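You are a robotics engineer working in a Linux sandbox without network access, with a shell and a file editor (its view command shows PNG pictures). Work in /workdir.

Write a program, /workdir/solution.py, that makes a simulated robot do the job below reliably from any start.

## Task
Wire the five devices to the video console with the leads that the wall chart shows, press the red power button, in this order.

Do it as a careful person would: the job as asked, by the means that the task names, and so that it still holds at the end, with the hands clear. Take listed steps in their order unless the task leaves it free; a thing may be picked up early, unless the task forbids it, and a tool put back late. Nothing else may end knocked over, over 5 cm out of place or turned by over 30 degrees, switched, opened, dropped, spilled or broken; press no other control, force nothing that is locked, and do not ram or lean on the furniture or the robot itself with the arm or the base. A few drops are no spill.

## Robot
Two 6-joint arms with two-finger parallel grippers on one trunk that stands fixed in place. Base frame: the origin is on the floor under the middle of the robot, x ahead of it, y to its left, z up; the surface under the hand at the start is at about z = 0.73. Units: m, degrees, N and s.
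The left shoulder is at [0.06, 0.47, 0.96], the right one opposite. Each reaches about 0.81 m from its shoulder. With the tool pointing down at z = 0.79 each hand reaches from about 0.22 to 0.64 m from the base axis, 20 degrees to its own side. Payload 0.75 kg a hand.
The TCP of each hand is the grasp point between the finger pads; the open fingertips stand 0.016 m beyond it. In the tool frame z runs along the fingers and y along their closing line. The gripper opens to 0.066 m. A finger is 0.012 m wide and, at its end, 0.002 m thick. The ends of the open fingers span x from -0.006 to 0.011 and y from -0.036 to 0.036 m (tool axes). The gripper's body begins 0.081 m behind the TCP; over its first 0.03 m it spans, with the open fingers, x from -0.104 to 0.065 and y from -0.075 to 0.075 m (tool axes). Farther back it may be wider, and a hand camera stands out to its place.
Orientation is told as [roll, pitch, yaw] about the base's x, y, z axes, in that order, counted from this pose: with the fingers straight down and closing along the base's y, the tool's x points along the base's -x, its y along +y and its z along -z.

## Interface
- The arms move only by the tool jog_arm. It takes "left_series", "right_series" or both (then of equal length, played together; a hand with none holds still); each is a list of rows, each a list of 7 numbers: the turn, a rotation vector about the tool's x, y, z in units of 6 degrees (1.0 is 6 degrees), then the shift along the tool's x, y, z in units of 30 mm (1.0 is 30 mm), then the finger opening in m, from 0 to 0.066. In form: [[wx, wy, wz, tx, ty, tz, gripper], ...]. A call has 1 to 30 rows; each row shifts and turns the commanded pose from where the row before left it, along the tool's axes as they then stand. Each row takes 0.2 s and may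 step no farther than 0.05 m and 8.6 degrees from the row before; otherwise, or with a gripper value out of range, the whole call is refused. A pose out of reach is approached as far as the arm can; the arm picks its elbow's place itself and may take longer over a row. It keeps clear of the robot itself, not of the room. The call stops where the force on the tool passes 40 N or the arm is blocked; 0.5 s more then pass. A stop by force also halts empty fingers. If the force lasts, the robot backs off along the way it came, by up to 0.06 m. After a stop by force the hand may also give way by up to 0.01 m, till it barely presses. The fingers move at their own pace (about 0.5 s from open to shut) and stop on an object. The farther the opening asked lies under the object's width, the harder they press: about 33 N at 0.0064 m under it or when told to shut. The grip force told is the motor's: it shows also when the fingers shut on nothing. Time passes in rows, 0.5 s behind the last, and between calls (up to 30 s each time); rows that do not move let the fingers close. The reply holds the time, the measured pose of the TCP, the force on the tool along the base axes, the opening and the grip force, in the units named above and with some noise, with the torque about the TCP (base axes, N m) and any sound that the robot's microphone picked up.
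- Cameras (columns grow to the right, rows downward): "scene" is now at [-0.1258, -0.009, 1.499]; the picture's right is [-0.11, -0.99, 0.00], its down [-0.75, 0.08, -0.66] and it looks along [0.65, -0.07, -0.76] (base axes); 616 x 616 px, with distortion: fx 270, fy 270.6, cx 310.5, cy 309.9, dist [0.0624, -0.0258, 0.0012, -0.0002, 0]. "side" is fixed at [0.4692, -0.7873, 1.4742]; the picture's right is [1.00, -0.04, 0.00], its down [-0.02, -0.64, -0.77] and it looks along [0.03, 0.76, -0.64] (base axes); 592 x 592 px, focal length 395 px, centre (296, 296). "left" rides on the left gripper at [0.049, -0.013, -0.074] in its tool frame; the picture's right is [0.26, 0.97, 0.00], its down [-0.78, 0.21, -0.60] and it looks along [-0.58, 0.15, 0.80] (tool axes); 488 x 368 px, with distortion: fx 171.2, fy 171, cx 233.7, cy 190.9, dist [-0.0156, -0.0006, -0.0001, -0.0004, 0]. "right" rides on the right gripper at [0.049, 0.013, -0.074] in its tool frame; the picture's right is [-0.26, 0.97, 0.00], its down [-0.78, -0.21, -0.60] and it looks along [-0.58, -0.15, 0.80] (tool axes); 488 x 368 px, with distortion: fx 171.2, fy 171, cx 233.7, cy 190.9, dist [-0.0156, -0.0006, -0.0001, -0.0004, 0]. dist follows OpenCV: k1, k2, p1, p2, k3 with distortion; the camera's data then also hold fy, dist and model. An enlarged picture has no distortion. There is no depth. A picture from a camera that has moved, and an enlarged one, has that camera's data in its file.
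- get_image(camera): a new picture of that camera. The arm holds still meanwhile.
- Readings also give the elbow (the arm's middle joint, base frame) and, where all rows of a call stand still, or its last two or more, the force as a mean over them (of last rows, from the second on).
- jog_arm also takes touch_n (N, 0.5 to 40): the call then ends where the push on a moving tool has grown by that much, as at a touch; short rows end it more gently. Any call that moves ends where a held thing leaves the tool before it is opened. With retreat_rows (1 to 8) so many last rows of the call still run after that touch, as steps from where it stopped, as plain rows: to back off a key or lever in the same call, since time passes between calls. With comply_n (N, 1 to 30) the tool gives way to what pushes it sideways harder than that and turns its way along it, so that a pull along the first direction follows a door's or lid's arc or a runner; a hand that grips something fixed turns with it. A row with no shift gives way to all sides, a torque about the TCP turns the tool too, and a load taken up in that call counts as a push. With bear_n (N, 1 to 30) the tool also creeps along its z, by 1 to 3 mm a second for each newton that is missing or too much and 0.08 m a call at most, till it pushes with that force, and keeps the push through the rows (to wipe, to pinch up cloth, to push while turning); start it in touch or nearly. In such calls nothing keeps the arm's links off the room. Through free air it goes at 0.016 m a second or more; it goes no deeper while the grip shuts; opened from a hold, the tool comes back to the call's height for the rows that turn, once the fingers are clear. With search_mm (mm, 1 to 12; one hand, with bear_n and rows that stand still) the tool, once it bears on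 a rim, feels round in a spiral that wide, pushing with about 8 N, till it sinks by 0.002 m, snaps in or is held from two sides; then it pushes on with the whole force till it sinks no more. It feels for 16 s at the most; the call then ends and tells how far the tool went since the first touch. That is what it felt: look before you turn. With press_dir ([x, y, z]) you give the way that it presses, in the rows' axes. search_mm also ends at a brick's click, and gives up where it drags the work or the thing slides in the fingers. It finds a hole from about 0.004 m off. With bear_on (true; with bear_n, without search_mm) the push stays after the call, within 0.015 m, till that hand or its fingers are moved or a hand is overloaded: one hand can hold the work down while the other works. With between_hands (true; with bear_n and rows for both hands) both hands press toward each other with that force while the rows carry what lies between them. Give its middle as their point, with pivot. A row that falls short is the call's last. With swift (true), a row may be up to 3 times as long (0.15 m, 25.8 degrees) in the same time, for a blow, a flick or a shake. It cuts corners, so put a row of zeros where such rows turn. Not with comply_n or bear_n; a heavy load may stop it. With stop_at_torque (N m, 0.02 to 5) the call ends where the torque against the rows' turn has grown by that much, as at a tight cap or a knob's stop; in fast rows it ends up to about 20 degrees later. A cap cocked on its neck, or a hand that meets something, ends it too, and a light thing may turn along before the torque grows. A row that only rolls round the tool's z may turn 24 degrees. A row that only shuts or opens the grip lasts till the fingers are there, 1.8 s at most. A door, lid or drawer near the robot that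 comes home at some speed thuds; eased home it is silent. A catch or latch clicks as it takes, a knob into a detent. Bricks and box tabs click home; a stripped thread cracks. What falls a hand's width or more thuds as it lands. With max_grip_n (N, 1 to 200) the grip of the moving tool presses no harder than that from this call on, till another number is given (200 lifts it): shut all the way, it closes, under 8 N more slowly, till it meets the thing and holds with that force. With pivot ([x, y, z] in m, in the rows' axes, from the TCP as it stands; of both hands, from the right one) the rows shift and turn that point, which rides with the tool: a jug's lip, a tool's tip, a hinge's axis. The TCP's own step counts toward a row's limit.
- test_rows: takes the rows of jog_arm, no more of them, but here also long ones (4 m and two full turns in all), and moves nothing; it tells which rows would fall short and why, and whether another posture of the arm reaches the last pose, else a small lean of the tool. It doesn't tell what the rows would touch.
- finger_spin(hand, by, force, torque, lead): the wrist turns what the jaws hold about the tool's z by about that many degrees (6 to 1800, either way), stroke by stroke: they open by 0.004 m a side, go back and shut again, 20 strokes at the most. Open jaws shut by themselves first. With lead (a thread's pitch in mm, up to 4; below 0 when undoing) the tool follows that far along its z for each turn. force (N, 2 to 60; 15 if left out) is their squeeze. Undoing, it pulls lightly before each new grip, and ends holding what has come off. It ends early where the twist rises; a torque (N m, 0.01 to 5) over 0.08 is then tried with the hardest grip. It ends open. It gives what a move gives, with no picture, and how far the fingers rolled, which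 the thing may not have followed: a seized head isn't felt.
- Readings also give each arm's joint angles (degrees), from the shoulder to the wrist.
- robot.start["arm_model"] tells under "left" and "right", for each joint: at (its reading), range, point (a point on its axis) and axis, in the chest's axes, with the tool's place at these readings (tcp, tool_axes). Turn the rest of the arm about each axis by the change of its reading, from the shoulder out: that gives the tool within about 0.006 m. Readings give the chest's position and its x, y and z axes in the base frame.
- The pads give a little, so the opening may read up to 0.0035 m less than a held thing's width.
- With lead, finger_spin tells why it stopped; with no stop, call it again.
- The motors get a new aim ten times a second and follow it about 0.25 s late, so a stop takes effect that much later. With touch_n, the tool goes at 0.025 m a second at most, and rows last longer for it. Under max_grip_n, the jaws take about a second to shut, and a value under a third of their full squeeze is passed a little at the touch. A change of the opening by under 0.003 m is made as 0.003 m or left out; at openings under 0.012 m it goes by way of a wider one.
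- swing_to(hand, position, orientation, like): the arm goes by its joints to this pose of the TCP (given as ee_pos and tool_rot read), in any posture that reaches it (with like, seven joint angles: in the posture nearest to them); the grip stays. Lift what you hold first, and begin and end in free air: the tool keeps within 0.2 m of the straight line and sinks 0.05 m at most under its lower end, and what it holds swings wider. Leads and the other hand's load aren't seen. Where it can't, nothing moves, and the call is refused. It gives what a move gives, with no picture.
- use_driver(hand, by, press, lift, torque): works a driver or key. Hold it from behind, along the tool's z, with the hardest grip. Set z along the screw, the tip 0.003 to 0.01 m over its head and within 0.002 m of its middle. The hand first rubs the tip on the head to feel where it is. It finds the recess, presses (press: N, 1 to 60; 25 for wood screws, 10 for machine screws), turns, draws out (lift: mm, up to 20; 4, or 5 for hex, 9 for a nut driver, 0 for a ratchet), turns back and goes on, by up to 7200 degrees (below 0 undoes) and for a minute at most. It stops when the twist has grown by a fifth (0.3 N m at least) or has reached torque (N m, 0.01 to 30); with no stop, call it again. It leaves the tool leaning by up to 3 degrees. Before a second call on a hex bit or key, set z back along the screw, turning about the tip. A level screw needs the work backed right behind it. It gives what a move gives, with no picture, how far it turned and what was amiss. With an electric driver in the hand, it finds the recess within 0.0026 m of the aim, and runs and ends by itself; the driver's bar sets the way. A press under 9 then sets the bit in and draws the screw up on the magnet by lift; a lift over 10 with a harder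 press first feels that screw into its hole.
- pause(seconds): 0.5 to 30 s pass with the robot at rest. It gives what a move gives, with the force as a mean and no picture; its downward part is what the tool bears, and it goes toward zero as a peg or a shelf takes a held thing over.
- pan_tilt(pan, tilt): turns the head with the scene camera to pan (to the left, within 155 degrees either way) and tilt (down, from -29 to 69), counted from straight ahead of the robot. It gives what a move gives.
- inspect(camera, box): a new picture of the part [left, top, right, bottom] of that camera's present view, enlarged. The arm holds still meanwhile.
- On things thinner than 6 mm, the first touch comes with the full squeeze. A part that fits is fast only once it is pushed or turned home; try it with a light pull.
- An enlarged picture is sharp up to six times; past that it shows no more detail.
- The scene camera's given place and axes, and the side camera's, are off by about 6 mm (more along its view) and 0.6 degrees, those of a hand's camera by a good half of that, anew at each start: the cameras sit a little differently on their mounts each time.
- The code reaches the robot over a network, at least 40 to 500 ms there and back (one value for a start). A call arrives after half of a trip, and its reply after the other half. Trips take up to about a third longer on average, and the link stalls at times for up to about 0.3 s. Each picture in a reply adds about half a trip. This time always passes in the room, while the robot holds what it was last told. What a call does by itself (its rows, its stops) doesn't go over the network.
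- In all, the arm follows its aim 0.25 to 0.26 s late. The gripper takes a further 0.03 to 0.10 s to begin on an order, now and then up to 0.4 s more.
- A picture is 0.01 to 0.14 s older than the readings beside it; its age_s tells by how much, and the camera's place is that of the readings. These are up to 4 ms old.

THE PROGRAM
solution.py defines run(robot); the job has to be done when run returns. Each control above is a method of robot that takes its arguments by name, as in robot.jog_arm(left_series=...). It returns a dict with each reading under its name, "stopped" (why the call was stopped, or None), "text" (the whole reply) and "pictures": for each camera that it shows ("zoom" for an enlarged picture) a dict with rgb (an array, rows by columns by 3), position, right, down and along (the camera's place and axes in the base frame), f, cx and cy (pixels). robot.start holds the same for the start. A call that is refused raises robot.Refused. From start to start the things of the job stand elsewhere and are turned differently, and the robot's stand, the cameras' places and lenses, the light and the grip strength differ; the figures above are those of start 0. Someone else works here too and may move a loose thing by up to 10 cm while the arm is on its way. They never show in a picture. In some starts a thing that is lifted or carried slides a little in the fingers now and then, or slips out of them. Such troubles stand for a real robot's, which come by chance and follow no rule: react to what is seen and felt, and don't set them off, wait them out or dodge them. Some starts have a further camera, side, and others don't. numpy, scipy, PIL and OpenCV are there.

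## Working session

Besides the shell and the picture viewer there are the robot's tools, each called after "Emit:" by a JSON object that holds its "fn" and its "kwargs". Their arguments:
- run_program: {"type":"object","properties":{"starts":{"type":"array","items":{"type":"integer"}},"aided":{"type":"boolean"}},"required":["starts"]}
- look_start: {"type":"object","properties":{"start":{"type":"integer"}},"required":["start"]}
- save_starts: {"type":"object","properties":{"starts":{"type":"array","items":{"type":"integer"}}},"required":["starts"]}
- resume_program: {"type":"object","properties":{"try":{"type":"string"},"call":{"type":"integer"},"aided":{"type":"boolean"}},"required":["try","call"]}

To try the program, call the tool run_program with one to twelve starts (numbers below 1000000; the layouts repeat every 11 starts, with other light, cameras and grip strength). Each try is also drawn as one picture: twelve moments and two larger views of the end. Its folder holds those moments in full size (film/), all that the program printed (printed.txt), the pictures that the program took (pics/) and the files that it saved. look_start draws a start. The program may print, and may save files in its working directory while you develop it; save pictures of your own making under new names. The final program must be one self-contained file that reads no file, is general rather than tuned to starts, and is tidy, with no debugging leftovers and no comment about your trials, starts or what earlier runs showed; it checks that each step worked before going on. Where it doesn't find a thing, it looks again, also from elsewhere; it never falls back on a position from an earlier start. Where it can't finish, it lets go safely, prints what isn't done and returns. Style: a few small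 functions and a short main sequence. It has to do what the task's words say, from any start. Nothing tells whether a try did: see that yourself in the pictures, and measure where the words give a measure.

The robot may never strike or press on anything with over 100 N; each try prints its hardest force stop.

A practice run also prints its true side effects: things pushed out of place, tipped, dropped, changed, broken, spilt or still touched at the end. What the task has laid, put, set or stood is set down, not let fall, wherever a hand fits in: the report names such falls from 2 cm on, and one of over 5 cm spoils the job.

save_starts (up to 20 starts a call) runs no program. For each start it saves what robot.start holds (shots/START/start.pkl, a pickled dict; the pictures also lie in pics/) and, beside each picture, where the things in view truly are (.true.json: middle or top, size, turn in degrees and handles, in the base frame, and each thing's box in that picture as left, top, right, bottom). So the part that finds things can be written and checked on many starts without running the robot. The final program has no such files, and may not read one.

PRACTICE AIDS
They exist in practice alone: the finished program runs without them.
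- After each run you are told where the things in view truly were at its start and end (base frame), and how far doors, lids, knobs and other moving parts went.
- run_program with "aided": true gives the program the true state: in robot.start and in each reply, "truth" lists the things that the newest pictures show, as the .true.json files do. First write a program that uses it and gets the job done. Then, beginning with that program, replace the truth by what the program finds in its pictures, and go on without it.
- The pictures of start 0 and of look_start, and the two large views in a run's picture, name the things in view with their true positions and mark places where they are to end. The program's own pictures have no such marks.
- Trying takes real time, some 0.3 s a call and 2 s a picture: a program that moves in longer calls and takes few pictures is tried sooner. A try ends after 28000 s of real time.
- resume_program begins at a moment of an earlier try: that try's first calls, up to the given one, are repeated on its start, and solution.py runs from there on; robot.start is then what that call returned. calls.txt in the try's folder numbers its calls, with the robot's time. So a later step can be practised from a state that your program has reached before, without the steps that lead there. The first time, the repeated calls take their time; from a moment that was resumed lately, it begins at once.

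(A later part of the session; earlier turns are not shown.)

```bash
cd /workdir && cat src/d_plan.py && cat src/d_arm.py
```

```text
# ---------------------------------------------------------------- the order of the work

ACROSS = 0.07
Ends = namedtuple("Ends", "y home hands over bend laid")


def splay(y, bend):
    """The heading to which its cord turns a lying plug: away from the lead's bend."""
    return np.clip(np.degrees(np.arctan2(y - bend, 0.18)), -50, 50)


def dragged(bend, y, partner, plugged):
    """Where a lead's bend comes to lie when its ends go to these places, so many of them into sockets."""
    middle, slack = (y + partner) / 2, 0.13 - 0.05 * plugged
    return np.clip(bend, middle - slack, middle + slack)


def hand_to_lay(y):
    return np.sign(y) * (abs(y) > ACROSS)


def hand_to_take(y, angle):
    return np.sign(y - 0.002 * angle) * (abs(y - 0.002 * angle) > 0.035)


def gaps_between(y, bend, lead):
    """For each row of ten ends and five bends, how far its given lead is from each of the five."""
    low = np.minimum(np.minimum(y[:, ::2], y[:, 1::2]), bend - 0.03)
    high, rows = np.maximum(np.maximum(y[:, ::2], y[:, 1::2]), bend + 0.03), np.arange(len(y))
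    return np.maximum(low - high[rows, lead, None], low[rows, lead, None] - high)


class Planner:
    """Orders the moves so that no lead is buried under another one and then wound round it.

    Only places along the row count. Ends 2i and 2i + 1 are the right and the left plug of lead i, bend[i] is
    where its cord turns round, and over[i, j] tells that it lies on lead j. A hand is 1 where only the left
    arm reaches, -1 where only the right one does, else 0. A plan has a step to plug in each end and some
    steps to lay an end aside, each with its end, its place and its time.
    """
    PLANS, ASIDE = 400, 10

    def __init__(self, goals, hands, middle):
        self.goals, self.middle, self.rng = goals, middle, np.random.default_rng(0)
        self.hands, self.plans = np.r_[hands, np.zeros(self.ASIDE)], self.random_plans()
        apart = goals[::2, None] > goals[1::2]
        self.strain = (1 + (apart | apart.T)).repeat(2, 1)

    def random_plans(self):
        plans = self.rng.uniform((0, -0.34, 0), (10, 0.33, 1), (self.PLANS, 10 + self.ASIDE, 3))
        plans[:, :10, 0], plans[:, :10, 1] = np.arange(10), self.goals
        return plans

    def costs(self, plans, ends):
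        """Plays all plans through. Moves cost, and more so if they cross, cover, drag or twist a lead."""
        y, home, hands, over, bend = (np.repeat(a[None], len(plans), 0) for a in ends[:5])
        rows, cost = np.arange(len(plans)), np.zeros(len(plans))
        for step in plans[..., 2].argsort(1).T:
            end, aside = plans[rows, step, 0].astype(int), step >= 10
            lead, start, live = end // 2, y[rows, end], ~home[rows, end]
            stop, others = np.where(live, plans[rows, step, 1], start), np.arange(10) // 2 != lead[:, None]
            hand, partner = self.hands[step] + aside * hand_to_lay(stop - self.middle), y[rows, end ^ 1]
            cords = y + 0.07 * home * (y[:, np.arange(10) ^ 1] - y)
            at_start, at_stop = (np.clip(2 - abs(cords - at[:, None]) / 0.018, 0, 1) * others for at in (start, stop))
            passed = (abs(y - (start + stop)[:, None] / 2) < abs(stop - start)[:, None] / 2) & others | (at_stop > 0.9)
            under, width = over[rows, :, lead], (stop - partner) * (end % 2 * 2 - 1)
            hooks = under.repeat(2, 1) * (2 * at_start + self.strain[lead] * (0.2 + 0.6 * ~home + 3 * passed))
            cost += live * (abs(stop - start) + aside * (1.2 + ends.laid[end] + 2 * at_stop.sum(1))
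                            + (home * at_start + hooks).sum(1) + 25 * np.maximum(abs(width) - 0.25, 0)
                            + np.clip(200 * (0.042 - width), 0, 12) + 10 * (hand * hands[rows, end] < 0))
            before, was = gaps_between(y, bend, lead), bend[rows, lead]
            now = np.where(live, dragged(was, stop, partner, home[rows, end ^ 1] + 1.0 * ~aside), was)
            y[rows, end], home[rows, end], bend[rows, lead] = stop, ~(live & aside), now
            hands[rows, end], turned = (hand_to_take(at - self.middle, splay(at, now)) for at in (stop, partner))
            hands[rows, end ^ 1] = np.where(abs(now - was) > 0.02, turned, hands[rows, end ^ 1])
            gaps = gaps_between(y, bend, lead)
            together, covers = (gaps < np.maximum(before, 0.01) + 1e-6) & others[:, ::2], ~under & (gaps < before.clip(max=0.02) - 0.01)
            over[rows, lead] = together & (over[rows, lead] | covers | live[:, None] & (passed[:, ::2] | passed[:, 1::2]))
            over[rows, :, lead] = together & under
        return cost

    def anneal(self, ends):
        """Improves the plans. The best one so far is kept unless another is clearly better."""
        self.plans[1:self.ASIDE + 1] = self.plans[0]
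        self.plans[np.arange(self.ASIDE) + 1, np.arange(self.ASIDE) + 10, 2] = 1
        costs = self.costs(self.plans, ends)
        best, least = self.plans[costs.argmin()].copy(), costs.min() - 0.2
        for k, heat in enumerate(np.geomspace(0.8, 0.05, 40 * (~ends.home).sum() ** 2)):
            luck = self.rng.random(self.plans.shape)
            trials = np.where((luck < 0.03) | (luck[..., :1] > 0.97), self.random_plans(), self.plans)
            nudge = self.rng.normal(0, 0.012, (self.PLANS, self.ASIDE)) * (luck[:, 10:, 1] > 0.85)
            trials[:, 10:, 1] = np.clip(trials[:, 10:, 1] + nudge, -0.34, 0.33)
            if k % 100 == 99:
                order, fifth = costs.argsort(), self.PLANS // 5
                trials[order[-fifth:]], costs[order[-fifth:]] = self.plans[order[:fifth]], np.inf
            tried = self.costs(trials, ends)
            taken = tried < costs + heat * self.rng.exponential(size=self.PLANS)
            self.plans[taken], costs[taken] = trials[taken], tried[taken]
            if costs.min() < least:
                best, least = self.plans[costs.argmin()].copy(), costs.min()
        self.plans[0] = best
        trace('cost', least)

    def moves(self, ends):
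        """The steps of the best plan: an end, and its place or None for its socket."""
        self.anneal(ends)
        best, home = self.plans[0], ends.home.copy()
        for step in best[:, 2].argsort():
            end = int(best[step, 0])
            if not home[end]:
                home[end] = step < 10
                yield end, None if step < 10 else best[step, 1]


# ---------------------------------------------------------------- an arm

OPEN, TILT = 0.066, 30
DOWN = np.diag([-1.0, 1.0, -1.0, 1.0])
JOINTS = [0, 1, 3, 4, 5, 6]
STIFFNESS = np.array([100, 265, 227, 78, 110, 20])
FRICTION = np.radians([0.35, 0.68, 0.36, 0.12, 0.12, 0.1])
SAG = np.radians([0, -0.4, 0.25, -0.85, 0.1, 0.45])
MOST_LAG = np.array([0.01, 0.01, 0.01, 0.07, 0.07, 0.07])
FIRST_DOUBT = block_diag(np.eye(6) * np.radians(2) ** 2, spread(0.003, 0.7), spread(0.01, (0.2, 0.2, 0.6)))


def leaning(tilt):
    """The tool with its fingers down, leaning forward by this angle."""
    return turn("y", -tilt) @ DOWN


class Chain:
    """The kinematics of an arm's six joints."""

    def __init__(self, model, chest):
        self.at, self.limits = np.radians(model["at"])[JOINTS], np.array(model["range"])[JOINTS]
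        self.points, self.axes = np.array(model["point"])[JOINTS] + chest, unit(np.array(model["axis"])[JOINTS])
        self.tool = pose(Rotation.from_matrix(np.array(model["tool_axes"]).T).as_matrix(), np.add(model["tcp"], chest))

    def forward(self, joints):
        """The tool's pose, and its twist for a turn of each joint."""
        T, screws = np.eye(4), []
        for axis, point, angle in zip(self.axes, self.points, joints - self.at):
            screws.append(adjoint(T) @ np.r_[np.cross(point, axis), axis])
            T = T @ shift(*point) @ twist(np.r_[0, 0, 0, axis * angle]) @ shift(*-point)
        T = T @ self.tool
        return T, adjoint(inv(T)) @ np.array(screws).T

    def inverse(self, target, joints, rounds=30):
        for _ in range(rounds):
            T, slopes = self.forward(joints)
            miss = untwist(inv(T) @ target)
            if abs(miss).max() < 1e-5:
                break
            step = np.linalg.solve(slopes.T @ slopes + 1e-5 * np.eye(6), slopes.T @ miss)
            joints = joints + step * min(1, 0.4 / abs(step).max())
        return joints


class Arm:
    """Moves a tool in the row frame. What its camera sees of the row tells how far off its readings are."""

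    def __init__(self, robot, side):
        self.robot, self.side, self.sign = robot, side, 1 if side == "left" else -1
        self.chain = Chain(robot.start["arm_model"][side], robot.start["chest position"])
        self.read(robot.start)
        self.aim, self.opening, self.seen_from = self.reading, OPEN, self.reading
        self.camera = View(robot.start["pictures"][side])
        self.told_mount = self.mount = inv(self.camera.pose) @ self.reading
        self.row, self.gains, self.doubt = np.eye(4), 1.0, FIRST_DOUBT
        self.errors, self.lag, self.target = np.zeros(18), np.zeros(6), self.reading
        self.home = shift(0.33, 0.41 * self.sign, 1.03) @ leaning(TILT)
        self.rest = self.chain.inverse(self.home, self.joints)

    def read(self, reply):
        def value(name):
            return np.array(reply[f"{self.side}_{name}"])

        self.reading = shift(*value("ee_pos")) @ turn("xyz", value("tool_rot")) @ DOWN
        self.joints = np.radians(value("joint angles"))[JOINTS]
        self.force, self.width, self.heard = value("force"), value("grip_width"), str(reply.get("heard"))

    def true_pose(self, reading, joints):
        """The errors are offsets of the joints, of the tool and of the row."""
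        bend = inv(self.chain.forward(joints)[0]) @ self.chain.forward(joints + self.errors[:6])[0]
        return twist(self.errors[12:]) @ inv(self.row) @ reading @ bend @ twist(self.errors[6:12])

    @property
    def tool(self):
        return self.true_pose(self.reading, self.joints)

    def reaches(self, target, slack=0):
        """Whether the arm gets there from its rest with the elbow bent and the wrist clear of its flip."""
        target = self.row @ inv(twist(self.errors[12:])) @ target @ inv(twist(self.errors[6:12]))
        way, joints = untwist(inv(self.home) @ target), self.rest
        for part in (0.3, 0.6, 0.8, 0.9, 1):
            joints = self.chain.inverse(self.home @ twist(way * part), joints, 6)
        miss = untwist(inv(self.chain.forward(joints)[0]) @ target)
        joints = np.degrees(joints - self.errors[:6])
        elbow, roll, bend = joints[2:5]
        down, aside = bend * np.cos(np.radians(roll)), bend * np.sin(np.radians(roll))
        spare = np.minimum(joints - self.chain.limits[:, 0], self.chain.limits[:, 1] - joints)
        return abs(miss).max() < 0.001 and spare.min() > 2.5 - 0.7 * slack and elbow > 26 - 3 * slack and bend > 0 and (
            down > 5 - slack or aside < slack - 7 and roll > -125 - 3 * slack)

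    def aim_for(self, target, before, push):
        """The command that brings the soft joints from one pose to the next, and makes them push there."""
        reading, joints = self.reading, self.joints
        for _ in range(3):
            reading = reading @ inv(self.true_pose(reading, joints)) @ target @ twist(self.lag)
            joints = self.chain.inverse(reading, joints)
        T, slopes = self.chain.forward(joints)
        way = np.linalg.lstsq(slopes, -untwist(inv(target) @ before), rcond=None)[0]
        lead = SAG + FRICTION * np.clip(way / 0.001, -1, 1)
        lead += slopes[:3].T @ target[:3, :3].T @ push / STIFFNESS
        return reading @ inv(T) @ self.chain.forward(joints + lead)[0]

    def jog(self, aims, pace=0.03, still=2, **options):
        """Takes the commanded pose through these aims. Tells why it was stopped, if it was."""
        rows = []
        for aim in aims:
            way = untwist(inv(self.aim) @ aim)
            n = int(max(np.linalg.norm(way[:3]) / pace, np.degrees(np.linalg.norm(way[3:])) / 6)) + 1
            stops = [twist(way * k / n) for k in range(n + 1)]
            rows += [untwist(inv(a) @ b) for a, b in zip(stops, stops[1:])]
            self.aim = aim
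        rows = [[*np.degrees(r[3:]) / 6, *r[:3] / 0.03, self.opening] for r in rows + [np.zeros(6)] * still]
        for k in range(0, len(rows), 30):
            reply = self.robot.jog_arm(**{f"{self.side}_series": np.array(rows[k:k + 30]).tolist()}, **options)
            self.read(reply)
            if reply["stopped"]:
                self.aim = self.reading
                return reply["stopped"]
        return None

    def move(self, *targets, pace=0.03, push=(0, 0, 0)):
        """Goes through these poses, and pushes there with this force."""
        befores = [pose(self.target[:3, :3], self.tool[:3, 3]), *targets]
        stopped = self.jog([self.aim_for(*pair, push) for pair in zip(targets, befores)], pace)
        self.target = targets[-1]
        if stopped:
            raise Trouble(f"the {self.side} arm was {stopped}")

    def glide(self, *targets):
        """Goes through free air step by step, and makes up for the miss of each step in the next."""
        for target in targets:
            self.move(target, pace=0.004)
            miss = untwist(inv(self.tool) @ target)
            miss[3:] *= np.linalg.norm(miss[3:]) > np.radians(0.8)
            self.lag = np.clip(self.lag + 0.7 * miss, -MOST_LAG, MOST_LAG)

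    def grip(self, opening):
        self.opening = opening
        self.jog([], still=4)

    def park(self):
        """Goes out of the head camera's view. The swing restores the usual posture and the commanded pose."""
        self.jog([self.home], 0.04, still=0)
        like = np.insert(np.degrees(self.rest), 2, 0).tolist()
        self.read(self.robot.swing_to(hand=self.side, position=self.home[:3, 3].tolist(),
                                      orientation=[0, -TILT, 0], like=like))
        trace('park', tw(inv(self.home) @ self.reading))
        self.aim, self.lag, self.target = self.home, np.zeros(6), leaning(TILT)

    def picture(self, around=None):
        """A picture from the hand, whole or enlarged round these points of the tool frame."""
        if around is None:
            picture = self.robot.get_image(camera=self.side)["pictures"][self.side]
        else:
            uv, size = self.camera.pixels(self.mount, around), self.camera.size
            half = size * np.clip((np.ptp(uv, axis=0) / size).max() / 2, 0.11, 0.45)
            middle = np.clip((uv.min(0) + uv.max(0)) / 2, half, size - half)
            box = np.r_[middle - half, middle + half].astype(int).tolist()
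            picture = self.robot.inspect(camera=self.side, box=box)["pictures"]["zoom"]
        view = View(picture, self.gains)
        self.reading = view.pose @ self.told_mount
        return view

    def hide_fingers(self, view, margin=0.0007):
        for part in FINGER:
            for side in ((1, -1, 1), (1, 1, 1)):
                view.hide(self.mount, (part + (0, self.width / 2, 0)) * side, margin)

    def locate(self, view, sockets=None):
        """Corrects the arm's errors by the row in this view, as a Kalman filter. Tells how well the row fitted.

        Unless it is told which sockets are open, it searches for the bare row.
        """
        way = np.linalg.norm(self.reading[:3, 3] - self.seen_from[:3, 3])
        self.doubt[6:12, 6:12] += spread(min(0.0001 + 0.01 * way, 0.0015), min(0.03 + 3 * way, 0.4))
        self.seen_from, tool = self.reading, self.tool
        slopes = -np.c_[adjoint(tool) @ self.chain.forward(self.joints + self.errors[:6])[1], adjoint(tool), np.eye(6)]
        prior, covariance = self.mount @ inv(tool), slopes @ self.doubt @ slopes.T
        fit = search_row(view, prior, covariance) if sockets is None else fit_row(view, prior, covariance, sockets)
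        if fit.share > 0.55:
            gain = self.doubt @ slopes.T @ np.linalg.inv(covariance)
            for _ in range(3):
                self.errors = self.errors + gain @ untwist(self.tool @ inv(self.mount) @ fit.pose)
            self.doubt -= gain @ (covariance - fit.covariance) @ gain.T
        return fit.share

    def locate_afresh(self, looks):
        """How well these looks agree, and the errors and the doubt that they lead to."""
        self.errors, self.doubt, self.seen_from, shares = np.zeros(18), FIRST_DOUBT.copy(), self.home, []
        for view, self.reading, self.joints in looks:
            shares.append(self.locate(view))
        return np.mean(shares), self.errors, self.doubt

    def calibrate(self, row, aside):
        """Looks at the row from three places. The first look may mislead the others, so it tries other orders too."""
        self.row, looks, outcomes = row, [], []
        for x, y, z, tilt in ((-0.19, 0.16, 0.24, 0), (-0.14, 0.1, 0.16, 15), (-0.11, 0.2, 0.12, TILT)):
            self.move(shift(x, (y + aside) * self.sign, z) @ leaning(tilt))
            looks.append((self.picture(), self.reading, self.joints))
        fingers = max((fit_fingers(view, self.told_mount, self.width) for view, *_ in looks), key=lambda fit: fit.share)
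        self.mount = fingers.pose
        for view, *_ in looks:
            self.hide_fingers(view)
        for order in permutations(looks):
            if all(share < 0.94 for share, *_ in outcomes):
                outcomes.append(self.locate_afresh(order))
        share, self.errors, self.doubt = max(outcomes, key=lambda outcome: outcome[0])
        _, self.reading, self.joints = looks[-1]
        trace('calibration', [round(float(o[0]), 2) for o in outcomes], fingers.share)
        if min(fingers.share, share) < 0.75:
            self.errors = np.zeros(18)
            raise Trouble(f"the {self.side} hand's camera did not find its fingers and the console")
        self.gains = white_balance(looks[0][0], self.mount @ inv(self.true_pose(*looks[0][1:])))
```

```bash
cd /workdir && cat src/c_things.py && cat dev/sm.py dev/mp.py dev/t17.py dev/build.py && ls runs | tail -20
```

```text
# ---------------------------------------------------------------- leads, chart and fingers

def likeness(rgb, colour):
    """0 on the desk, 1 on a lead of this colour."""
    red, green, blue = np.moveaxis(np.log(cv2.GaussianBlur(rgb, (0, 0), 0.6) + 12), -1, 0)
    a, b = red - green, green - blue
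    tests = {"red": [(a - 0.25) / 0.6],
             "yellow": [(b - 0.4) / 0.6, (a + 0.2) / 0.3],
             "green": [(0.1 - a) / 0.65, b / 0.4],
             "blue": [(0.05 - b) / 0.5, (0.1 - a) / 0.4],
             "white": [1.3 - np.hypot(a, b - 0.04) / 0.22, (np.minimum(red, blue) - 4.62) / 0.4]}
    return np.clip(np.min(tests[colour], 0), 0, 1)


class DeskMap:
    """A level plane from above, a millimetre to the pixel."""

    def __init__(self, views, T, low, high, height):
        x, y = (np.arange(a, b, 0.001) for a, b in zip(low, high))
        self.low, self.rgb = np.array(low), np.zeros((len(x), len(y), 3), np.float32)
        for view in views:
            uv = view.pixels(T, grid(x, y, [height]).reshape(len(x), len(y), 3))
            self.rgb = np.where(view.shows(uv)[..., None], sample(view.rgb, uv), self.rgb)
        self.layers = {colour: likeness(self.rgb, colour) for colour in COLOURS}

    def at(self, layer, points):
        return sample(layer, (points[..., 1::-1] - self.low[::-1]) * 1000)

    def clutter(self, T, points, but=None):
        """How much of these points of the frame T is taken up by leads."""
        layers = [layer for colour, layer in self.layers.items() if colour != but]
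        spots = apply(T, np.c_[points, np.zeros(len(points))])
        return np.clip(2.5 * np.max([self.at(layer, spots) for layer in layers], 0) - 0.75, 0, 1).mean()

    def crossings(self, lower, upper):
        """Places where one lead lies on another, so that two pieces of the lower one end on either side of it."""
        mask, disc = self.layers[lower] > 0.45, cv2.getStructuringElement(cv2.MORPH_ELLIPSE, (15, 15))
        _, labels, stats, _ = cv2.connectedComponentsWithStats(mask.astype(np.uint8))
        labels = np.where(mask & (stats[labels, cv2.CC_STAT_AREA] > 25), labels, 0).astype(np.float32)
        gaps = cv2.dilate(labels, disc) > cv2.erode(np.where(labels > 0, labels, np.float32(1e6)), disc)
        return self.low + np.argwhere(gaps & (self.layers[upper] > 0.45))[:-3] / 1000

    def layering(self):
        """Whether lead i lies on lead j at their foremost crossing."""
        foremost = np.array([[self.crossings(j, i)[:, 0].max(initial=-1) for j in COLOURS] for i in COLOURS])
        return foremost > foremost.T

    def plugs(self, colour, kind):
        """The poses of the plugs of this colour, the clearest first. Each is then left out, lest it mask the next."""
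        layer, half, near = self.layers[colour].copy(), kind.width / 2, np.linspace(-1, 1, 9)
        along = np.linspace(-0.012, 0.012, 7)
        patches = [grid(along, [half - 0.0012, half - 0.002]), grid(along, [0.0012 - half, 0.002 - half]),
                   grid(np.linspace(-0.017, -0.032, 14), [0]), grid(along, [-half - 0.003, half + 0.003]),
                   grid(along / 3, [-0.0065, 0.0065]) - (0.023, 0), grid(along / 3, [-0.003, 0.003]) + (0.023, 0)]

        def scores(places):
            spin, middle = np.exp(1j * np.radians(places[:, 2:])), places[:, :1] + 1j * places[:, 1:2]
            spots = [middle + spin * (points @ [1, 1j]) for points in patches]
            means = (self.at(layer, np.dstack([s.real, s.imag])).mean(1) for s in spots)
            left, right, cord, beside, behind, ahead = means
            return 0.7 * np.minimum(left, right) + 0.3 * cord - 0.6 * beside - 0.3 * behind - 0.2 * ahead

        def best_near(place):
            for metres, angles in ((0.008, np.arange(-180, 180, 8)), (0.002, near * 6)):
                places = place + grid(near * metres, near * metres, angles)
                place = places[scores(places).argmax()]
            return scores(place[None])[0] * (place[0] < -0.012), *place

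        while True:
            blobs = cv2.GaussianBlur(layer, (0, 0), 4) - 0.6 * cv2.GaussianBlur(layer, (0, 0), 20)
            peaks = np.argwhere((blobs == cv2.dilate(blobs, np.ones((13, 13)))) & (blobs > 0.42))
            peaks = peaks[np.argsort(-blobs[tuple(peaks.T)])][:40]
            score, x, y, angle = max([best_near(np.r_[self.low + peak / 1000, 0]) for peak in peaks] + [(0,) * 4])
            if score < 0.25:
                return
            plug = shift(x, y, kind.height / 2) @ turn("z", angle) @ shift(BODY / 2)
            yield plug
            corners = apply(plug, grid((0.001, -BODY - SLEEVE), (-half - 0.001, half + 0.001), [0]))[:, :2]
            cv2.fillConvexPoly(layer, cv2.convexHull(((corners - self.low) * 1000).round().astype(int)[:, ::-1]), 0)

    def cord(self, colour, start):
        """Poses on the cord of this colour, in their order from the given place and with x along it toward there."""
        points = np.r_[[start], self.low + np.argwhere(self.layers[colour][::3, ::3] > 0.5) * 0.003]
        hops, spots = cdist(points, points) * 1000, []
        way = dijkstra(hops ** 3 * (hops < 70), indices=0)
        for k in np.argsort(way)[:np.isfinite(way).sum()]:
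            near = hops[k] < 10
            if 5 < near.sum() < 18:
                offsets = points[near] - points[near].mean(0)
                along = np.linalg.svd(offsets)[2][0]
                dx, dy = along * np.sign(-way[near] @ offsets @ along)
                spots.append(shift(*points[near].mean(0)) @ turn("z", np.degrees(np.arctan2(dy, dx))))
        return spots


def middle_of(plug):
    return apply(plug, (-BODY / 2, 0, 0))[:2]


def turned_part(profile):
    angles = np.arange(48) * np.pi / 24
    return np.array([(x, r * np.cos(a), r * np.sin(a)) for x, r in profile for a in angles])


def plug_parts(kind):
    """Points on the body and on the sleeve of a plug, each of them convex."""
    r, arc = kind.rounding, np.radians(np.arange(0, 91, 15))
    if kind.flat:
        a, b = grid(arc, arc).T
        corner = r * np.c_[np.sin(a), np.cos(a) * np.cos(b), np.cos(a) * np.sin(b)] - r
        corner += np.array([BODY, kind.width, kind.height]) / 2
        body = np.vstack([corner * signs for signs in grid(*[(-1, 1)] * 3)]) - (BODY / 2, 0, 0)
    else:
        body = turned_part([(x + way * r * (np.sin(a) - 1), kind.width / 2 + r * (np.cos(a) - 1))
                            for x, way in ((-BODY, -1), (0, 1)) for a in arc])
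    return body, turned_part([(-BODY, 0.004), (-BODY - SLEEVE, 0.00275)])


def plug_edges(view, T, parts):
    """The outline of a plug's body and sleeve, as seen in this view."""
    pixels = [view.pixels(T, part).astype(np.float32) for part in parts]
    hulls = [cv2.convexHull(uv, returnPoints=False)[:, 0] for uv in pixels]
    cable = cv2.convexHull(view.pixels(T, turned_part([(-BODY - SLEEVE, 0.002), (-0.05, 0.003)])).astype(np.float32))
    covers, edges = [uv[hull] for uv, hull in zip(pixels, hulls)] + [cable], []
    for k in (0, 1):
        ring = np.r_[hulls[k], hulls[k][0]]
        run = np.r_[0, np.cumsum(np.linalg.norm(np.diff(pixels[k][ring], axis=0), axis=1))]
        stops = np.arange(0, run[-1], max(3, run[-1] / 150))
        points = np.array([np.interp(stops, run, column) for column in parts[k][ring].T]).T
        along = unit(np.diff(parts[k][ring], axis=0))[np.searchsorted(run, stops, "right") - 1]
        free = [all(cv2.pointPolygonTest(c, tuple(uv), True) < -2 for c in covers[:k] + covers[k + 1:])
                for uv in view.pixels(T, points).tolist()]
        edges.append(np.c_[points, along, unit(parts[k].mean(0) - points), 0 * stops][free])
    return np.vstack(edges)


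def fit_plug(view, colour, kind, prior, covariance):
    """Seeks a plug's outline within three standard deviations of the prior, then fits it."""
    parts, plane = plug_parts(kind), likeness(view.rgb, colour)
    if colour == "white":
        plane = cv2.GaussianBlur(np.log(view.rgb + 12), (0, 0), 0.6) @ np.float32([-2.6, 0, 4])
    T, rng = prior, np.random.default_rng(0)
    for scale, blur in ((1.2, 5), (0.4, 3), (0.15, 2)):
        edges, soft = plug_edges(view, T, parts), cv2.GaussianBlur(plane, (0, 0), blur)
        guesses = rng.multivariate_normal(np.zeros(6), covariance * scale ** 2, 500)
        T = max([T] + [T @ twist(d) for d in guesses], key=lambda T: contrast(view, T, edges, soft, blur))
    return fit_edges(view, plane, lambda T: plug_edges(view, T, parts), prior, covariance, (8, 6, 4, 3, 3), T)


def read_chart(view, T):
    """Follows the coloured lines from the device boxes down to the console bar. Gives each colour's two sockets."""
    z, y = np.arange(0.5, 0.06, -0.001), np.arange(0.35, -0.4, -0.001)
    wall = sample(view.rgb, view.pixels(T, grid([0.35], y, z).reshape(len(y), len(z), 3))).transpose(1, 0, 2).copy()
    dark = (wall.max(2) < 0.6 * np.median(wall.max(2))).astype(np.uint8)
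    left, bar, width, _ = cv2.boundingRect(cv2.morphologyEx(dark[:350], cv2.MORPH_OPEN, np.ones((3, 301))))
    ends = {}
    for colour in COLOURS[:4]:
        lines = likeness(wall, colour)[max(bar - width // 3, 0):bar, left:left + width] > 0.4
        rows = np.nonzero(lines.sum(1) > 1)[0]
        if len(rows) > 20:
            ends[colour] = [int(5 * np.median(np.nonzero(lines[part])[1]) / width) for part in (rows[:8], rows[-8:])]
    spare = [set(range(5)) - set(taken) for taken in zip(*ends.values())]
    if len(ends) < 4 or any(len(s) != 1 for s in spare):
        raise Trouble("the wall chart could not be read")
    ends["white"] = [s.pop() for s in spare]
    wiring = {colour: sorted([DEVICES[a], PORTS[b]], key=lambda s: s.y) for colour, (a, b) in ends.items()}
    if any(right.kind != left.kind for right, left in wiring.values()):
        raise Trouble("the wall chart does not agree with the sockets")
    return wiring


FINGER = [np.array([(0.006, 0, 0.016), (-0.001, 0, 0.016), (0.006, 0.002, 0.016), (-0.028, 0.0078, -0.058),
                    (0.019, 0.006, -0.045), (0.019, 0.028, -0.045), (-0.028, 0.03, -0.058)]),
          np.array([(0.0255, 0.009, -0.046), (0.0255, 0.029, -0.046), (0.021, 0.04, -0.07), (-0.028, 0.0078, -0.058),
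                    (-0.028, 0.008, -0.085), (-0.028, 0.04, -0.085), (0.021, 0.009, -0.07)])]
FINGER_LINES = [((0.006, -0.0002, 0.016), (-0.0012, -0.0002, 0.016), (0, -1, 0)),
                ((-0.0012, -0.0002, 0.016), (-0.0146, 0.0037, -0.02), (0, -1, 0)),
                ((0.0075, 0.0035, 0.0177), (0.0145, 0.0166, -0.015), (1, 0, 1))]


def fit_fingers(view, prior, opening):
    """Finds the tool in a hand camera's frame by the outline of its open fingers."""
    edges = []
    for side in ((1, -1, 1), (1, 1, 1)):
        for start, end, rising in FINGER_LINES:
            start, end = (np.array([start, end]) + (0, opening / 2, 0)) * side
            edges.append(edge_line(0.87 * start + 0.13 * end, 0.1 * start + 0.9 * end, np.multiply(rising, side), 0, 0.001))
    edges, planes = np.vstack(edges), view.tones()
    light, steps = cv2.GaussianBlur(planes[..., 0], (0, 0), 1) / 3, np.arange(-0.012, 0.0121, 0.001)
    start = max((shift(*d) @ prior for d in grid(steps, steps, [-0.004, 0, 0.004])),
                key=lambda T: contrast(view, T, edges, light, 2.5))
    eye = adjoint(inv(prior))
    return fit_edges(view, planes, lambda _: edges, prior, eye @ spread(0.004, 0.4) @ eye.T, (6, 5, 4, 3, 3), start)


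# compact summary of runs: sm.py 013 [start ...]
import sys,glob,re,os
def summary(f):
    print('##',f.split('/')[-1]); out=None; lines=[]
    for l in open(f+'/log.txt'):
        m=re.match(r'\[(\d+)\] *(.*)',l)
        if not m:
            if l.strip() and ('Error' in l or 'Trouble' in l): lines.append('   '+l.strip()[:150])
            continue
        n,t=m.groups(); nums=lambda s:[float(x) for x in re.findall(r'-?\d+\.?\d*',s)]
        if t.startswith('cost'): cost=float(t.split()[1])
        if t.startswith('plan '): plan=t[5:]
        if t.startswith('=====') and '-p' in sys.argv: lines.append(f'      plan {cost:.1f} {plan}')
        if t.startswith('====='):
            w=t.split(); v=nums(t[t.index('['):]); side=re.search(r'(left|right) \[',t).group(1)[0]
            lines.append(f"{n:>3} {w[1][0]}{'c' if w[2]=='console' else 'd'} {side} ({v[0]:.0f},{v[1]:.0f},{v[2]:.0f}) b{v[3]*1e3:.0f} t{-v[4]:.0f}"+('' if w[-1]=='True' else ' relay')+(f' way{v[5]}' if v[5]>0.02 else ''))
        elif t.startswith('tug'): lines.append(f'{n} !{t}')
        elif not lines: continue
        elif t.startswith('plug'):
            v=nums(t); lines[-1]+=f" s{v[6]:.2f}"[0:2]+f"{v[6]*100:.0f}"+(f"[{' '.join(f'{x:.0f}' for x in v[:6])}]" if max(map(abs,v[:3]))>3.5 or max(map(abs,v[3:6]))>6 else '')
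        elif t.startswith('shut'): lines[-1]+=f" w{nums(t)[0]:.1f}"
        elif t.startswith('near'): lines[-1]+=' |'; last=None
        elif t.startswith('push'): v=nums(t); lines[-1]=re.sub(r'\|[^| ]*$','',lines[-1])+f"|{v[0]:.0f}N:{v[1]:.0f}"
        elif t.startswith('HEARD'): lines[-1]+=' '+(re.findall(r'snap|click|thud|crack',t) or [t[:50]])[0].upper()
        elif t.startswith('stopover'): lines[-1]+=' ->'+str([int(x) for x in nums(t)]).replace(' ','')
        elif t.startswith(('STOP','PRINT')): lines[-1]+=' !'+t.replace('A step went wrong: ','')[5:75].strip()
        elif t.startswith('locate') and 'False' in t: lines[-1]+=' noloc'
        elif t.startswith('sure?'): lines.append(f'{n} !{t}')
        elif t.startswith('depths'): lines.append(f'{n} !{t}')
        elif t.startswith('depth'): lines[-1]+=f' depth{nums(t)[0]:.1f}'
        elif t.startswith('home?'):
            v=nums(t)
            if 'home' not in lines[-1][:9]: lines.append(f'{n} home!')
            lines[-1]+=f' {v[0]:.1f}/{v[5]:.0f}/{v[6]*100:.0f}'
        elif t.startswith('lamp'): lines[-1]+=' '+t
        elif t.startswith('button'): lines.append(f'{n} button')
        elif t.startswith('press'): v=nums(t); lines[-1]+=f" {v[0]:.0f}N:{v[3]:.1f}"
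    return lines
if __name__=='__main__':
    short='-s' in sys.argv; a=[x for x in sys.argv[1:] if x[0]!='-']
    for f in sorted(glob.glob(f'/workdir/runs/{a[0]}_start*'),key=lambda f:int(f.split('start')[-1])):
        if len(a)>1 and f.split('start')[-1] not in a[1:]: continue
        L=summary(f)
        for l in L:
            if not short or re.search(r'!|way|least|\|.*\||\[.*\].*w\d|noloc|Error|Trouble|THUD',l) or 'button' not in l and 'SNAP' not in l and 'relay' not in l: print(l)
        print('   errands',sum(bool(re.match(r' *\d+ [rygbw][cd] ',l)) for l in L),'snaps',sum(l.count('SNAP') for l in L),'pressed' if any('button' in l for l in L) else 'NO BUTTON')
# maps of a run: mp.py run [scale] [from] [to]
import sys,glob; sys.path.insert(0,'/workdir/dev')
from mont import mont
a=sys.argv; lo,hi=(int(a[3]),int(a[4])) if len(a)>4 else (0,9999)
F=sorted((f for f in glob.glob(f'/workdir/runs/{a[1]}/map*.jpg') if lo<=int(f.split('map')[-1][:-4])<=hi),key=lambda f:int(f.split('map')[-1][:-4])); s=float(a[2]) if len(a)>2 else .5
mont(F,'/workdir/tmp/a.png',max(1,int(1800/(850*s))),s)
# states of a run: from t17 import *; G,arms,desk=load(run); lying=at(G,desk,n)
import sys,glob,importlib; sys.path.insert(0,'/workdir/dev')
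def load(folder):
    argv=sys.argv; sys.argv=['x']; import build; importlib.reload(build); sys.argv=argv
    G={}; exec(compile(build.core,'core','exec'),G)
    G['TAPE']=G['Tape'](None,'/workdir/runs/'+folder,10**6,'/workdir/tmp/replay.txt'); got=[]
    def wire(a,d): got.extend([a,d]); raise SystemExit
    G['wire']=wire
    try: G['_run'](G['TAPE'])
    except SystemExit: pass
    G['maps']=sorted(int(f.split('map')[-1][:-4]) for f in glob.glob(f'/workdir/runs/{folder}/map*.jpg'))
    return G,*got
def at(G,desk,n):
    T=G['TAPE']; T.calls=list(T.old['calls'][:n-2]); desk.filled={s:c for c,ss in desk.wiring.items() for s in ss}; return desk.survey()
def fmt(M): return ' '.join('RYGBW'[e//2]+'rl'[e%2]+('' if p is None else f'({p*100:.0f})') for e,p in M)
_load=load
def load(folder):
    import pickle,os
    return _load(folder)
import sys,glob,os
# build.py [final] [resume-folder call]
core=''.join(open(f).read() for f in sorted(glob.glob('/workdir/src/*.py')))
a=sys.argv[1:]
if a[:1]==['final']: core=''.join(l for l in core.splitlines(True) if not l.lstrip().startswith('trace('))
else:
    core+='\n'+(open('/workdir/dev/exp.py').read() if os.path.exists('/workdir/dev/exp.py') else '')+open('/workdir/dev/dbg.py').read()
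    core+=f"RESUME = {('/workdir/runs/'+a[0],int(a[1])) if a else ()!r}\n"
if __name__=='__main__': open('/workdir/solution.py','w').write(core); compile(core,'solution.py','exec')
018_start23
019_start11
019_start18
019_start34
019_start37
020_start13
020_start19
020_start25
020_start27
020_start28
020_start31
020_start32
020_start45
021_start45
022_start24
022_start35
022_start48
022_start56
022_start59
022_start67
```

```bash
cd /workdir && cat src/a_geometry.py src/b_fit.py
```

```text
"""Wire five devices to the video console as the wall chart shows, then press the power button.

Places are given in the row frame. Its origin is on the desk under the middle of the console's
front, x runs into the sockets, y to the left and z up. A plug's frame sits on the front of its
body, with x along its nose.
"""
from collections import Counter, namedtuple
from contextlib import contextmanager, suppress
from itertools import islice, permutations

import cv2
import numpy as np
from scipy.linalg import block_diag
from scipy.sparse.csgraph import dijkstra
from scipy.spatial.distance import cdist
from scipy.spatial.transform import Rotation

Kind = namedtuple("Kind", "flat width height rounding nose hole")
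BARREL = Kind(False, 0.012, 0.012, 0.0010, 0.010, (0.0065, 0.0065))
JACK = Kind(False, 0.012, 0.012, 0.0006, 0.014, (0.0045, 0.0045))
HDMI = Kind(True, 0.020, 0.011, 0.0015, 0.009, (0.01525, 0.0057))
USB = Kind(True, 0.016, 0.010, 0.0017, 0.009, (0.0133, 0.0057))
BODY, SLEEVE = 0.028, 0.010

Socket = namedtuple("Socket", "name y kind")
DEVICES = [Socket("key light", 0.255, BARREL), Socket("studio camera", 0.168, HDMI),
           Socket("desk microphone", -0.1544, JACK), Socket("preview screen", -0.2434, HDMI),
           Socket("video drive", -0.3357, USB)]
PORTS = [Socket("console CAM", 0.088, HDMI), Socket("console LIGHT", 0.044, BARREL),
         Socket("console SCREEN", 0.0, HDMI), Socket("console MIC", -0.044, JACK),
         Socket("console DRIVE", -0.088, USB)]
CASES = [(0.2855, 0.2235), (0.209, 0.127), (0.1125, -0.1125), (-0.125, -0.185), (-0.1975, -0.2895),
         (-0.3055, -0.3675)]
SOCKET_Z, CASE_TOP, CASE_DEPTH, BUTTON_TOP = 0.028, 0.0522, 0.109, 0.061
COLOURS = ("red", "yellow", "green", "blue", "white")


class Trouble(Exception):
    """A step did not work."""


# ---------------------------------------------------------------- geometry

def pose(rotation, position):
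    T = np.eye(4)
    T[:3, :3], T[:3, 3] = rotation, position
    return T


def shift(x=0.0, y=0.0, z=0.0):
    return pose(np.eye(3), (x, y, z))


def turn(axes, degrees):
    return pose(Rotation.from_euler(axes, degrees, degrees=True).as_matrix(), 0)


def twist(six):
    """The pose of a shift and a rotation vector."""
    return pose(cv2.Rodrigues(np.array(six[3:], float))[0], six[:3])


def untwist(T):
    return np.r_[T[:3, 3], Rotation.from_matrix(T[:3, :3]).as_rotvec()]


def inv(T):
    return pose(T[:3, :3].T, -T[:3, :3].T @ T[:3, 3])


def apply(T, points):
    return np.asarray(points) @ T[:3, :3].T + T[:3, 3]


def adjoint(T):
    """Turns a small twist in the frame T into the same motion in the frame that T is given in."""
    R = T[:3, :3]
    return np.block([[R, np.cross(T[:3, 3], R.T).T], [np.zeros((3, 3)), R]])


def spread(metres, degrees):
    """The covariance of a twist."""
    return np.diag(np.r_[np.ones(3) * metres, np.ones(3) * np.radians(degrees)] ** 2)


def unit(v):
    return v / np.maximum(np.linalg.norm(v, axis=-1, keepdims=True), 1e-12)


def heading(T):
    return np.degrees(np.arctan2(T[1, 0], T[0, 0]))


def grid(*axes):
    return np.stack(np.meshgrid(*axes, indexing="ij"), -1).reshape(-1, len(axes))


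# ---------------------------------------------------------------- fitting models to pictures

def sample(image, uv):
    at = uv.reshape(-1, uv.shape[-2], 2).astype(np.float32)
    values = cv2.remap(image, at[..., 0], at[..., 1], cv2.INTER_LINEAR, borderMode=cv2.BORDER_REPLICATE)
    return values.reshape(uv.shape[:-1] + image.shape[2:])


class View:
    """A picture with its lens and the camera pose that came with it."""

    def __init__(self, picture, gains=1.0):
        self.rgb = (picture["rgb"] * np.asarray(gains)).astype(np.float32)
        self.size = np.array(self.rgb.shape[1::-1])
        self.focal = np.array([picture["f"], picture.get("fy", picture["f"])])
        self.centre = np.array([picture["cx"], picture["cy"]]) - 0.5
        self.dist = picture.get("dist", np.zeros(5))
        axes = np.array([picture["right"], picture["down"], picture["along"]]).T
        self.pose = pose(Rotation.from_matrix(axes).as_matrix(), picture["position"])
        self.hidden = np.zeros(self.rgb.shape[:2], np.uint8)

    def pixels(self, T, points):
        """Where points of the frame T (given in the camera's frame) lie in the picture."""
        p = apply(T, points)
        x, y = np.moveaxis(p[..., :2] / np.maximum(p[..., 2:], 1e-3), -1, 0)
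        k1, k2, p1, p2, k3 = self.dist
        r = np.minimum(x * x + y * y, 4)
        bent = [x * k + 2 * p1 * x * y + p2 * (r + 2 * x * x), y * k + p1 * (r + 2 * y * y) + 2 * p2 * x * y]
        return np.stack(bent, -1) * self.focal + self.centre

    def shows(self, uv):
        return (uv > 3).all(-1) & (uv < self.size - 4).all(-1) & (sample(self.hidden, uv) == 0)

    def hide(self, T, points, margin=0.0004):
        """Marks what lies behind the hull of these points as not to be used."""
        points = (points[:, None] + margin * np.r_[np.eye(3), -np.eye(3)]).reshape(-1, 3)
        uv = np.clip(self.pixels(T, points), -8000, 8000)
        cv2.fillConvexPoly(self.hidden, cv2.convexHull(uv.round().astype(np.int32)), 1)

    def tones(self):
        """Two planes that rise by about 1 at a clear edge: lightness, and the brown of the desk."""
        light = self.rgb.mean(2) + 20
        return np.dstack([4 * np.log(light), 4.8 * (self.rgb[..., 0] - self.rgb[..., 2]) / light])


def edge_line(start, end, rising, plane, step):
    """Edge samples: point, tangent, the way in which the plane's value rises, the plane's number."""
    start, end = np.array(start, float), np.array(end, float)
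    n = max(2, int(np.linalg.norm(end - start) / step))
    points = start + np.outer((np.arange(n) + 0.5) / n, end - start)
    return np.c_[points, np.tile(np.r_[unit(end - start), rising, plane], (n, 1))]


def project_edges(view, T, edges):
    uv = view.pixels(T, edges[:, :3])
    along, rising = (view.pixels(T, edges[:, :3] + 1e-4 * edges[:, k:k + 3]) - uv for k in (3, 6))
    along = unit(along)
    across = np.c_[-along[:, 1], along[:, 0]]
    return uv, along, across * np.sign((across * rising).sum(1))[:, None]


def find_edges(view, T, edges, planes, reach):
    """Seeks each edge across its line. Gives its pixel, its normal, its weight and whether it is in view.

    A single plane only picks the edge; the picture's own colours then place it.
    """
    uv, along, across = project_edges(view, T, edges)
    rows, steps = np.arange(len(edges)), np.arange(-reach - 3, reach + 3.1, 0.5)
    path = uv[:, None] + steps[:, None] * across[:, None]
    band = [path + k * along[:, None] for k in (-1, 0, 1)]
    level = sum(sample(planes, b) for b in band) / 3
    if planes.ndim == 2:
        shade = sum(sample(view.rgb, b) for b in band)
    else:
        level = level[rows, :, edges[:, 9].astype(int)]
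        shade = level[..., None]
    clear, steps = view.shows(path), steps[3:-3]
    rise = (level[:, 6:] - level[:, :-6]) * (clear[:, 6:] & clear[:, :-6])
    best = (rise * (1 - 0.4 * (steps / reach) ** 2)).argmax(1)
    change = shade[:, 5:-1] - shade[:, 1:-5]
    change = (change * unit(change[rows, best])[:, None]).sum(2) * (abs(steps - steps[best, None]) <= 3)
    peak = np.clip(change - 0.5 * change.max(1, keepdims=True), 1e-9, None)
    seen = clear[:, len(steps) // 2] & clear[:, len(steps) // 2 + 6]
    weight = np.clip(3 * rise[rows, best] - 0.6, 0, 1) * seen * (abs(steps[best]) < reach)
    return uv + (peak @ steps / peak.sum(1))[:, None] * across, across, weight, seen


def contrast(view, T, edges, plane, width):
    """How well these edges lie on rises of the plane."""
    uv, _, across = project_edges(view, T, edges)
    return np.clip(sample(plane, uv + width * across) - sample(plane, uv - width * across), -1, 1) @ view.shows(uv)


Fit = namedtuple("Fit", "pose covariance share")


def fit_edges(view, planes, edges_at, prior, covariance, reaches, start=None):
    """Moves a model onto its edges in the picture; share tells how many of them were met."""
    T, stiffness = prior if start is None else start, np.linalg.inv(covariance)
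    for reach in reaches:
        edges = edges_at(T)
        target, across, weight, seen = find_edges(view, T, edges, planes, reach)
        points, scale = edges[:, :3], max(reach / 4, 0.6)
        for _ in range(3):
            uv = view.pixels(T, points)
            miss = ((target - uv) * across).sum(1)
            slope = np.array([((view.pixels(T @ twist(d), points) - uv) * across).sum(1)
                              for d in np.eye(6) * 1e-6]) * 1e6
            pull = slope * 0.25 * weight / (scale + miss ** 2 / scale) ** 2
            total = pull @ slope.T + stiffness
            T = T @ twist(np.linalg.solve(total, pull @ miss - stiffness @ untwist(inv(prior) @ T)))
    return Fit(T, np.linalg.inv(total), ((weight > 0.3) & (abs(miss) < 1.2)).sum() / max(seen.sum(), 12))


# ---------------------------------------------------------------- the row of devices

def case_edges():
    edges = [edge_line((CASE_DEPTH, 0.108, CASE_TOP), (CASE_DEPTH, -0.108, CASE_TOP), (1, 0, 1), 1, 0.003)]
    for left, right in CASES:
        for z, rising, plane in ((SOCKET_Z - 0.0251, -1, 1), (SOCKET_Z + 0.0221, 1, 0)):
            edges.append(edge_line((0, left - 0.004, z), (0, right + 0.004, z), (0, 0, rising), plane, 0.003))
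    return np.vstack(edges)


def hole_edges(socket):
    w, h = np.array(socket.kind.hole) / 2
    if socket.kind.flat:
        corners = np.array([(0, w, h), (0, -w, h), (0, -w, -h), (0, w, -h)])
    else:
        corners = np.array([(0, w * np.cos(a), h * np.sin(a)) for a in np.arange(12) * np.pi / 6]) * 1.02
    edges = np.vstack([edge_line(0.9 * a + 0.1 * b, 0.1 * a + 0.9 * b, unit(a + b), 0, 0.0014)
                       for a, b in zip(corners, np.roll(corners, 1, 0))])
    return edges + np.r_[0, socket.y, SOCKET_Z, np.zeros(7)]


def guess_row(view, prior, covariance, rng):
    """Improves a rough guess at the row's pose: the cases are grey and the desk round them is brown."""
    brown = cv2.GaussianBlur(np.clip(view.tones()[..., 1] - 1.5, -0.7, 0.7), (0, 0), 2)
    y = np.linspace(-0.36, 0.28, 40)
    grey = np.r_[grid([0], y, [0.008, 0.03]), grid([0.02], y, [CASE_TOP]), grid([0.1], y[16:32], [CASE_TOP])]
    desk = np.r_[grid([-0.008, -0.025], y, [0]), grid([0.12], y[16:32], [CASE_TOP]),
                 grid(np.linspace(0, 0.06, 10), [-0.382, 0.3], [0.025])]
    points, sign = np.r_[grey, desk], np.r_[-np.ones(len(grey)), np.ones(len(desk))]

    def agreement(T):
        uv = view.pixels(T, points)
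        return sample(brown, uv) @ (sign * view.shows(uv))

    T = prior
    for scale in (1.2, 0.8, 0.5, 0.25, 0.1):
        guesses = rng.multivariate_normal(np.zeros(6), covariance * scale ** 2, 600)
        T = max([T] + [T @ twist(d) for d in guesses], key=agreement)
    return T


def fit_row(view, prior, covariance, sockets, start=None):
    """Fits the long edges of the cases, slides along them onto the open sockets, and fits both."""
    planes, cases, eye = view.tones(), case_edges(), inv(prior)[:3, 3]
    cases = cases[abs(cases[:, 1] - eye[1]) < max(0.25, 1.3 * np.hypot(eye[0], eye[2]))]
    holes = np.vstack([hole_edges(s) for s in sockets] + [cases[:1]])
    T = fit_edges(view, planes, lambda _: cases, prior, covariance, (9, 6, 4), start).pose
    light = cv2.GaussianBlur(planes[..., 0], (0, 0), 0.7)
    side = 3 * covariance[1, 1] ** 0.5
    slides = grid([0], sorted(np.arange(-side, side, 0.0007), key=abs), [0, -0.001, 0.001])
    T = max((T @ shift(*d) for d in slides), key=lambda T: contrast(view, T, holes, light, 1.5))
    return fit_edges(view, planes, lambda _: np.r_[cases, holes], prior, covariance, (4, 3, 2.5, 2.5), T)


def search_row(view, prior, covariance):
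    """Fits the bare row from one guess after another, since one case looks much like the next."""
    fits, rng = [], np.random.default_rng(0)
    while len(fits) < 3 and all(fit.share < 0.8 for fit in fits):
        fits.append(fit_row(view, prior, covariance, DEVICES + PORTS, guess_row(view, prior, covariance, rng)))
    return max(fits, key=lambda fit: fit.share)


def white_balance(view, T):
    """Gains that make the top of the cases a light grey."""
    tops = np.concatenate([np.arange(right + 0.01, left - 0.01, 0.004) for left, right in CASES])
    uv = view.pixels(T, grid([0.024, 0.032], tops, [CASE_TOP]))
    return 160 / np.median(sample(view.rgb, uv)[view.shows(uv)], 0)
```

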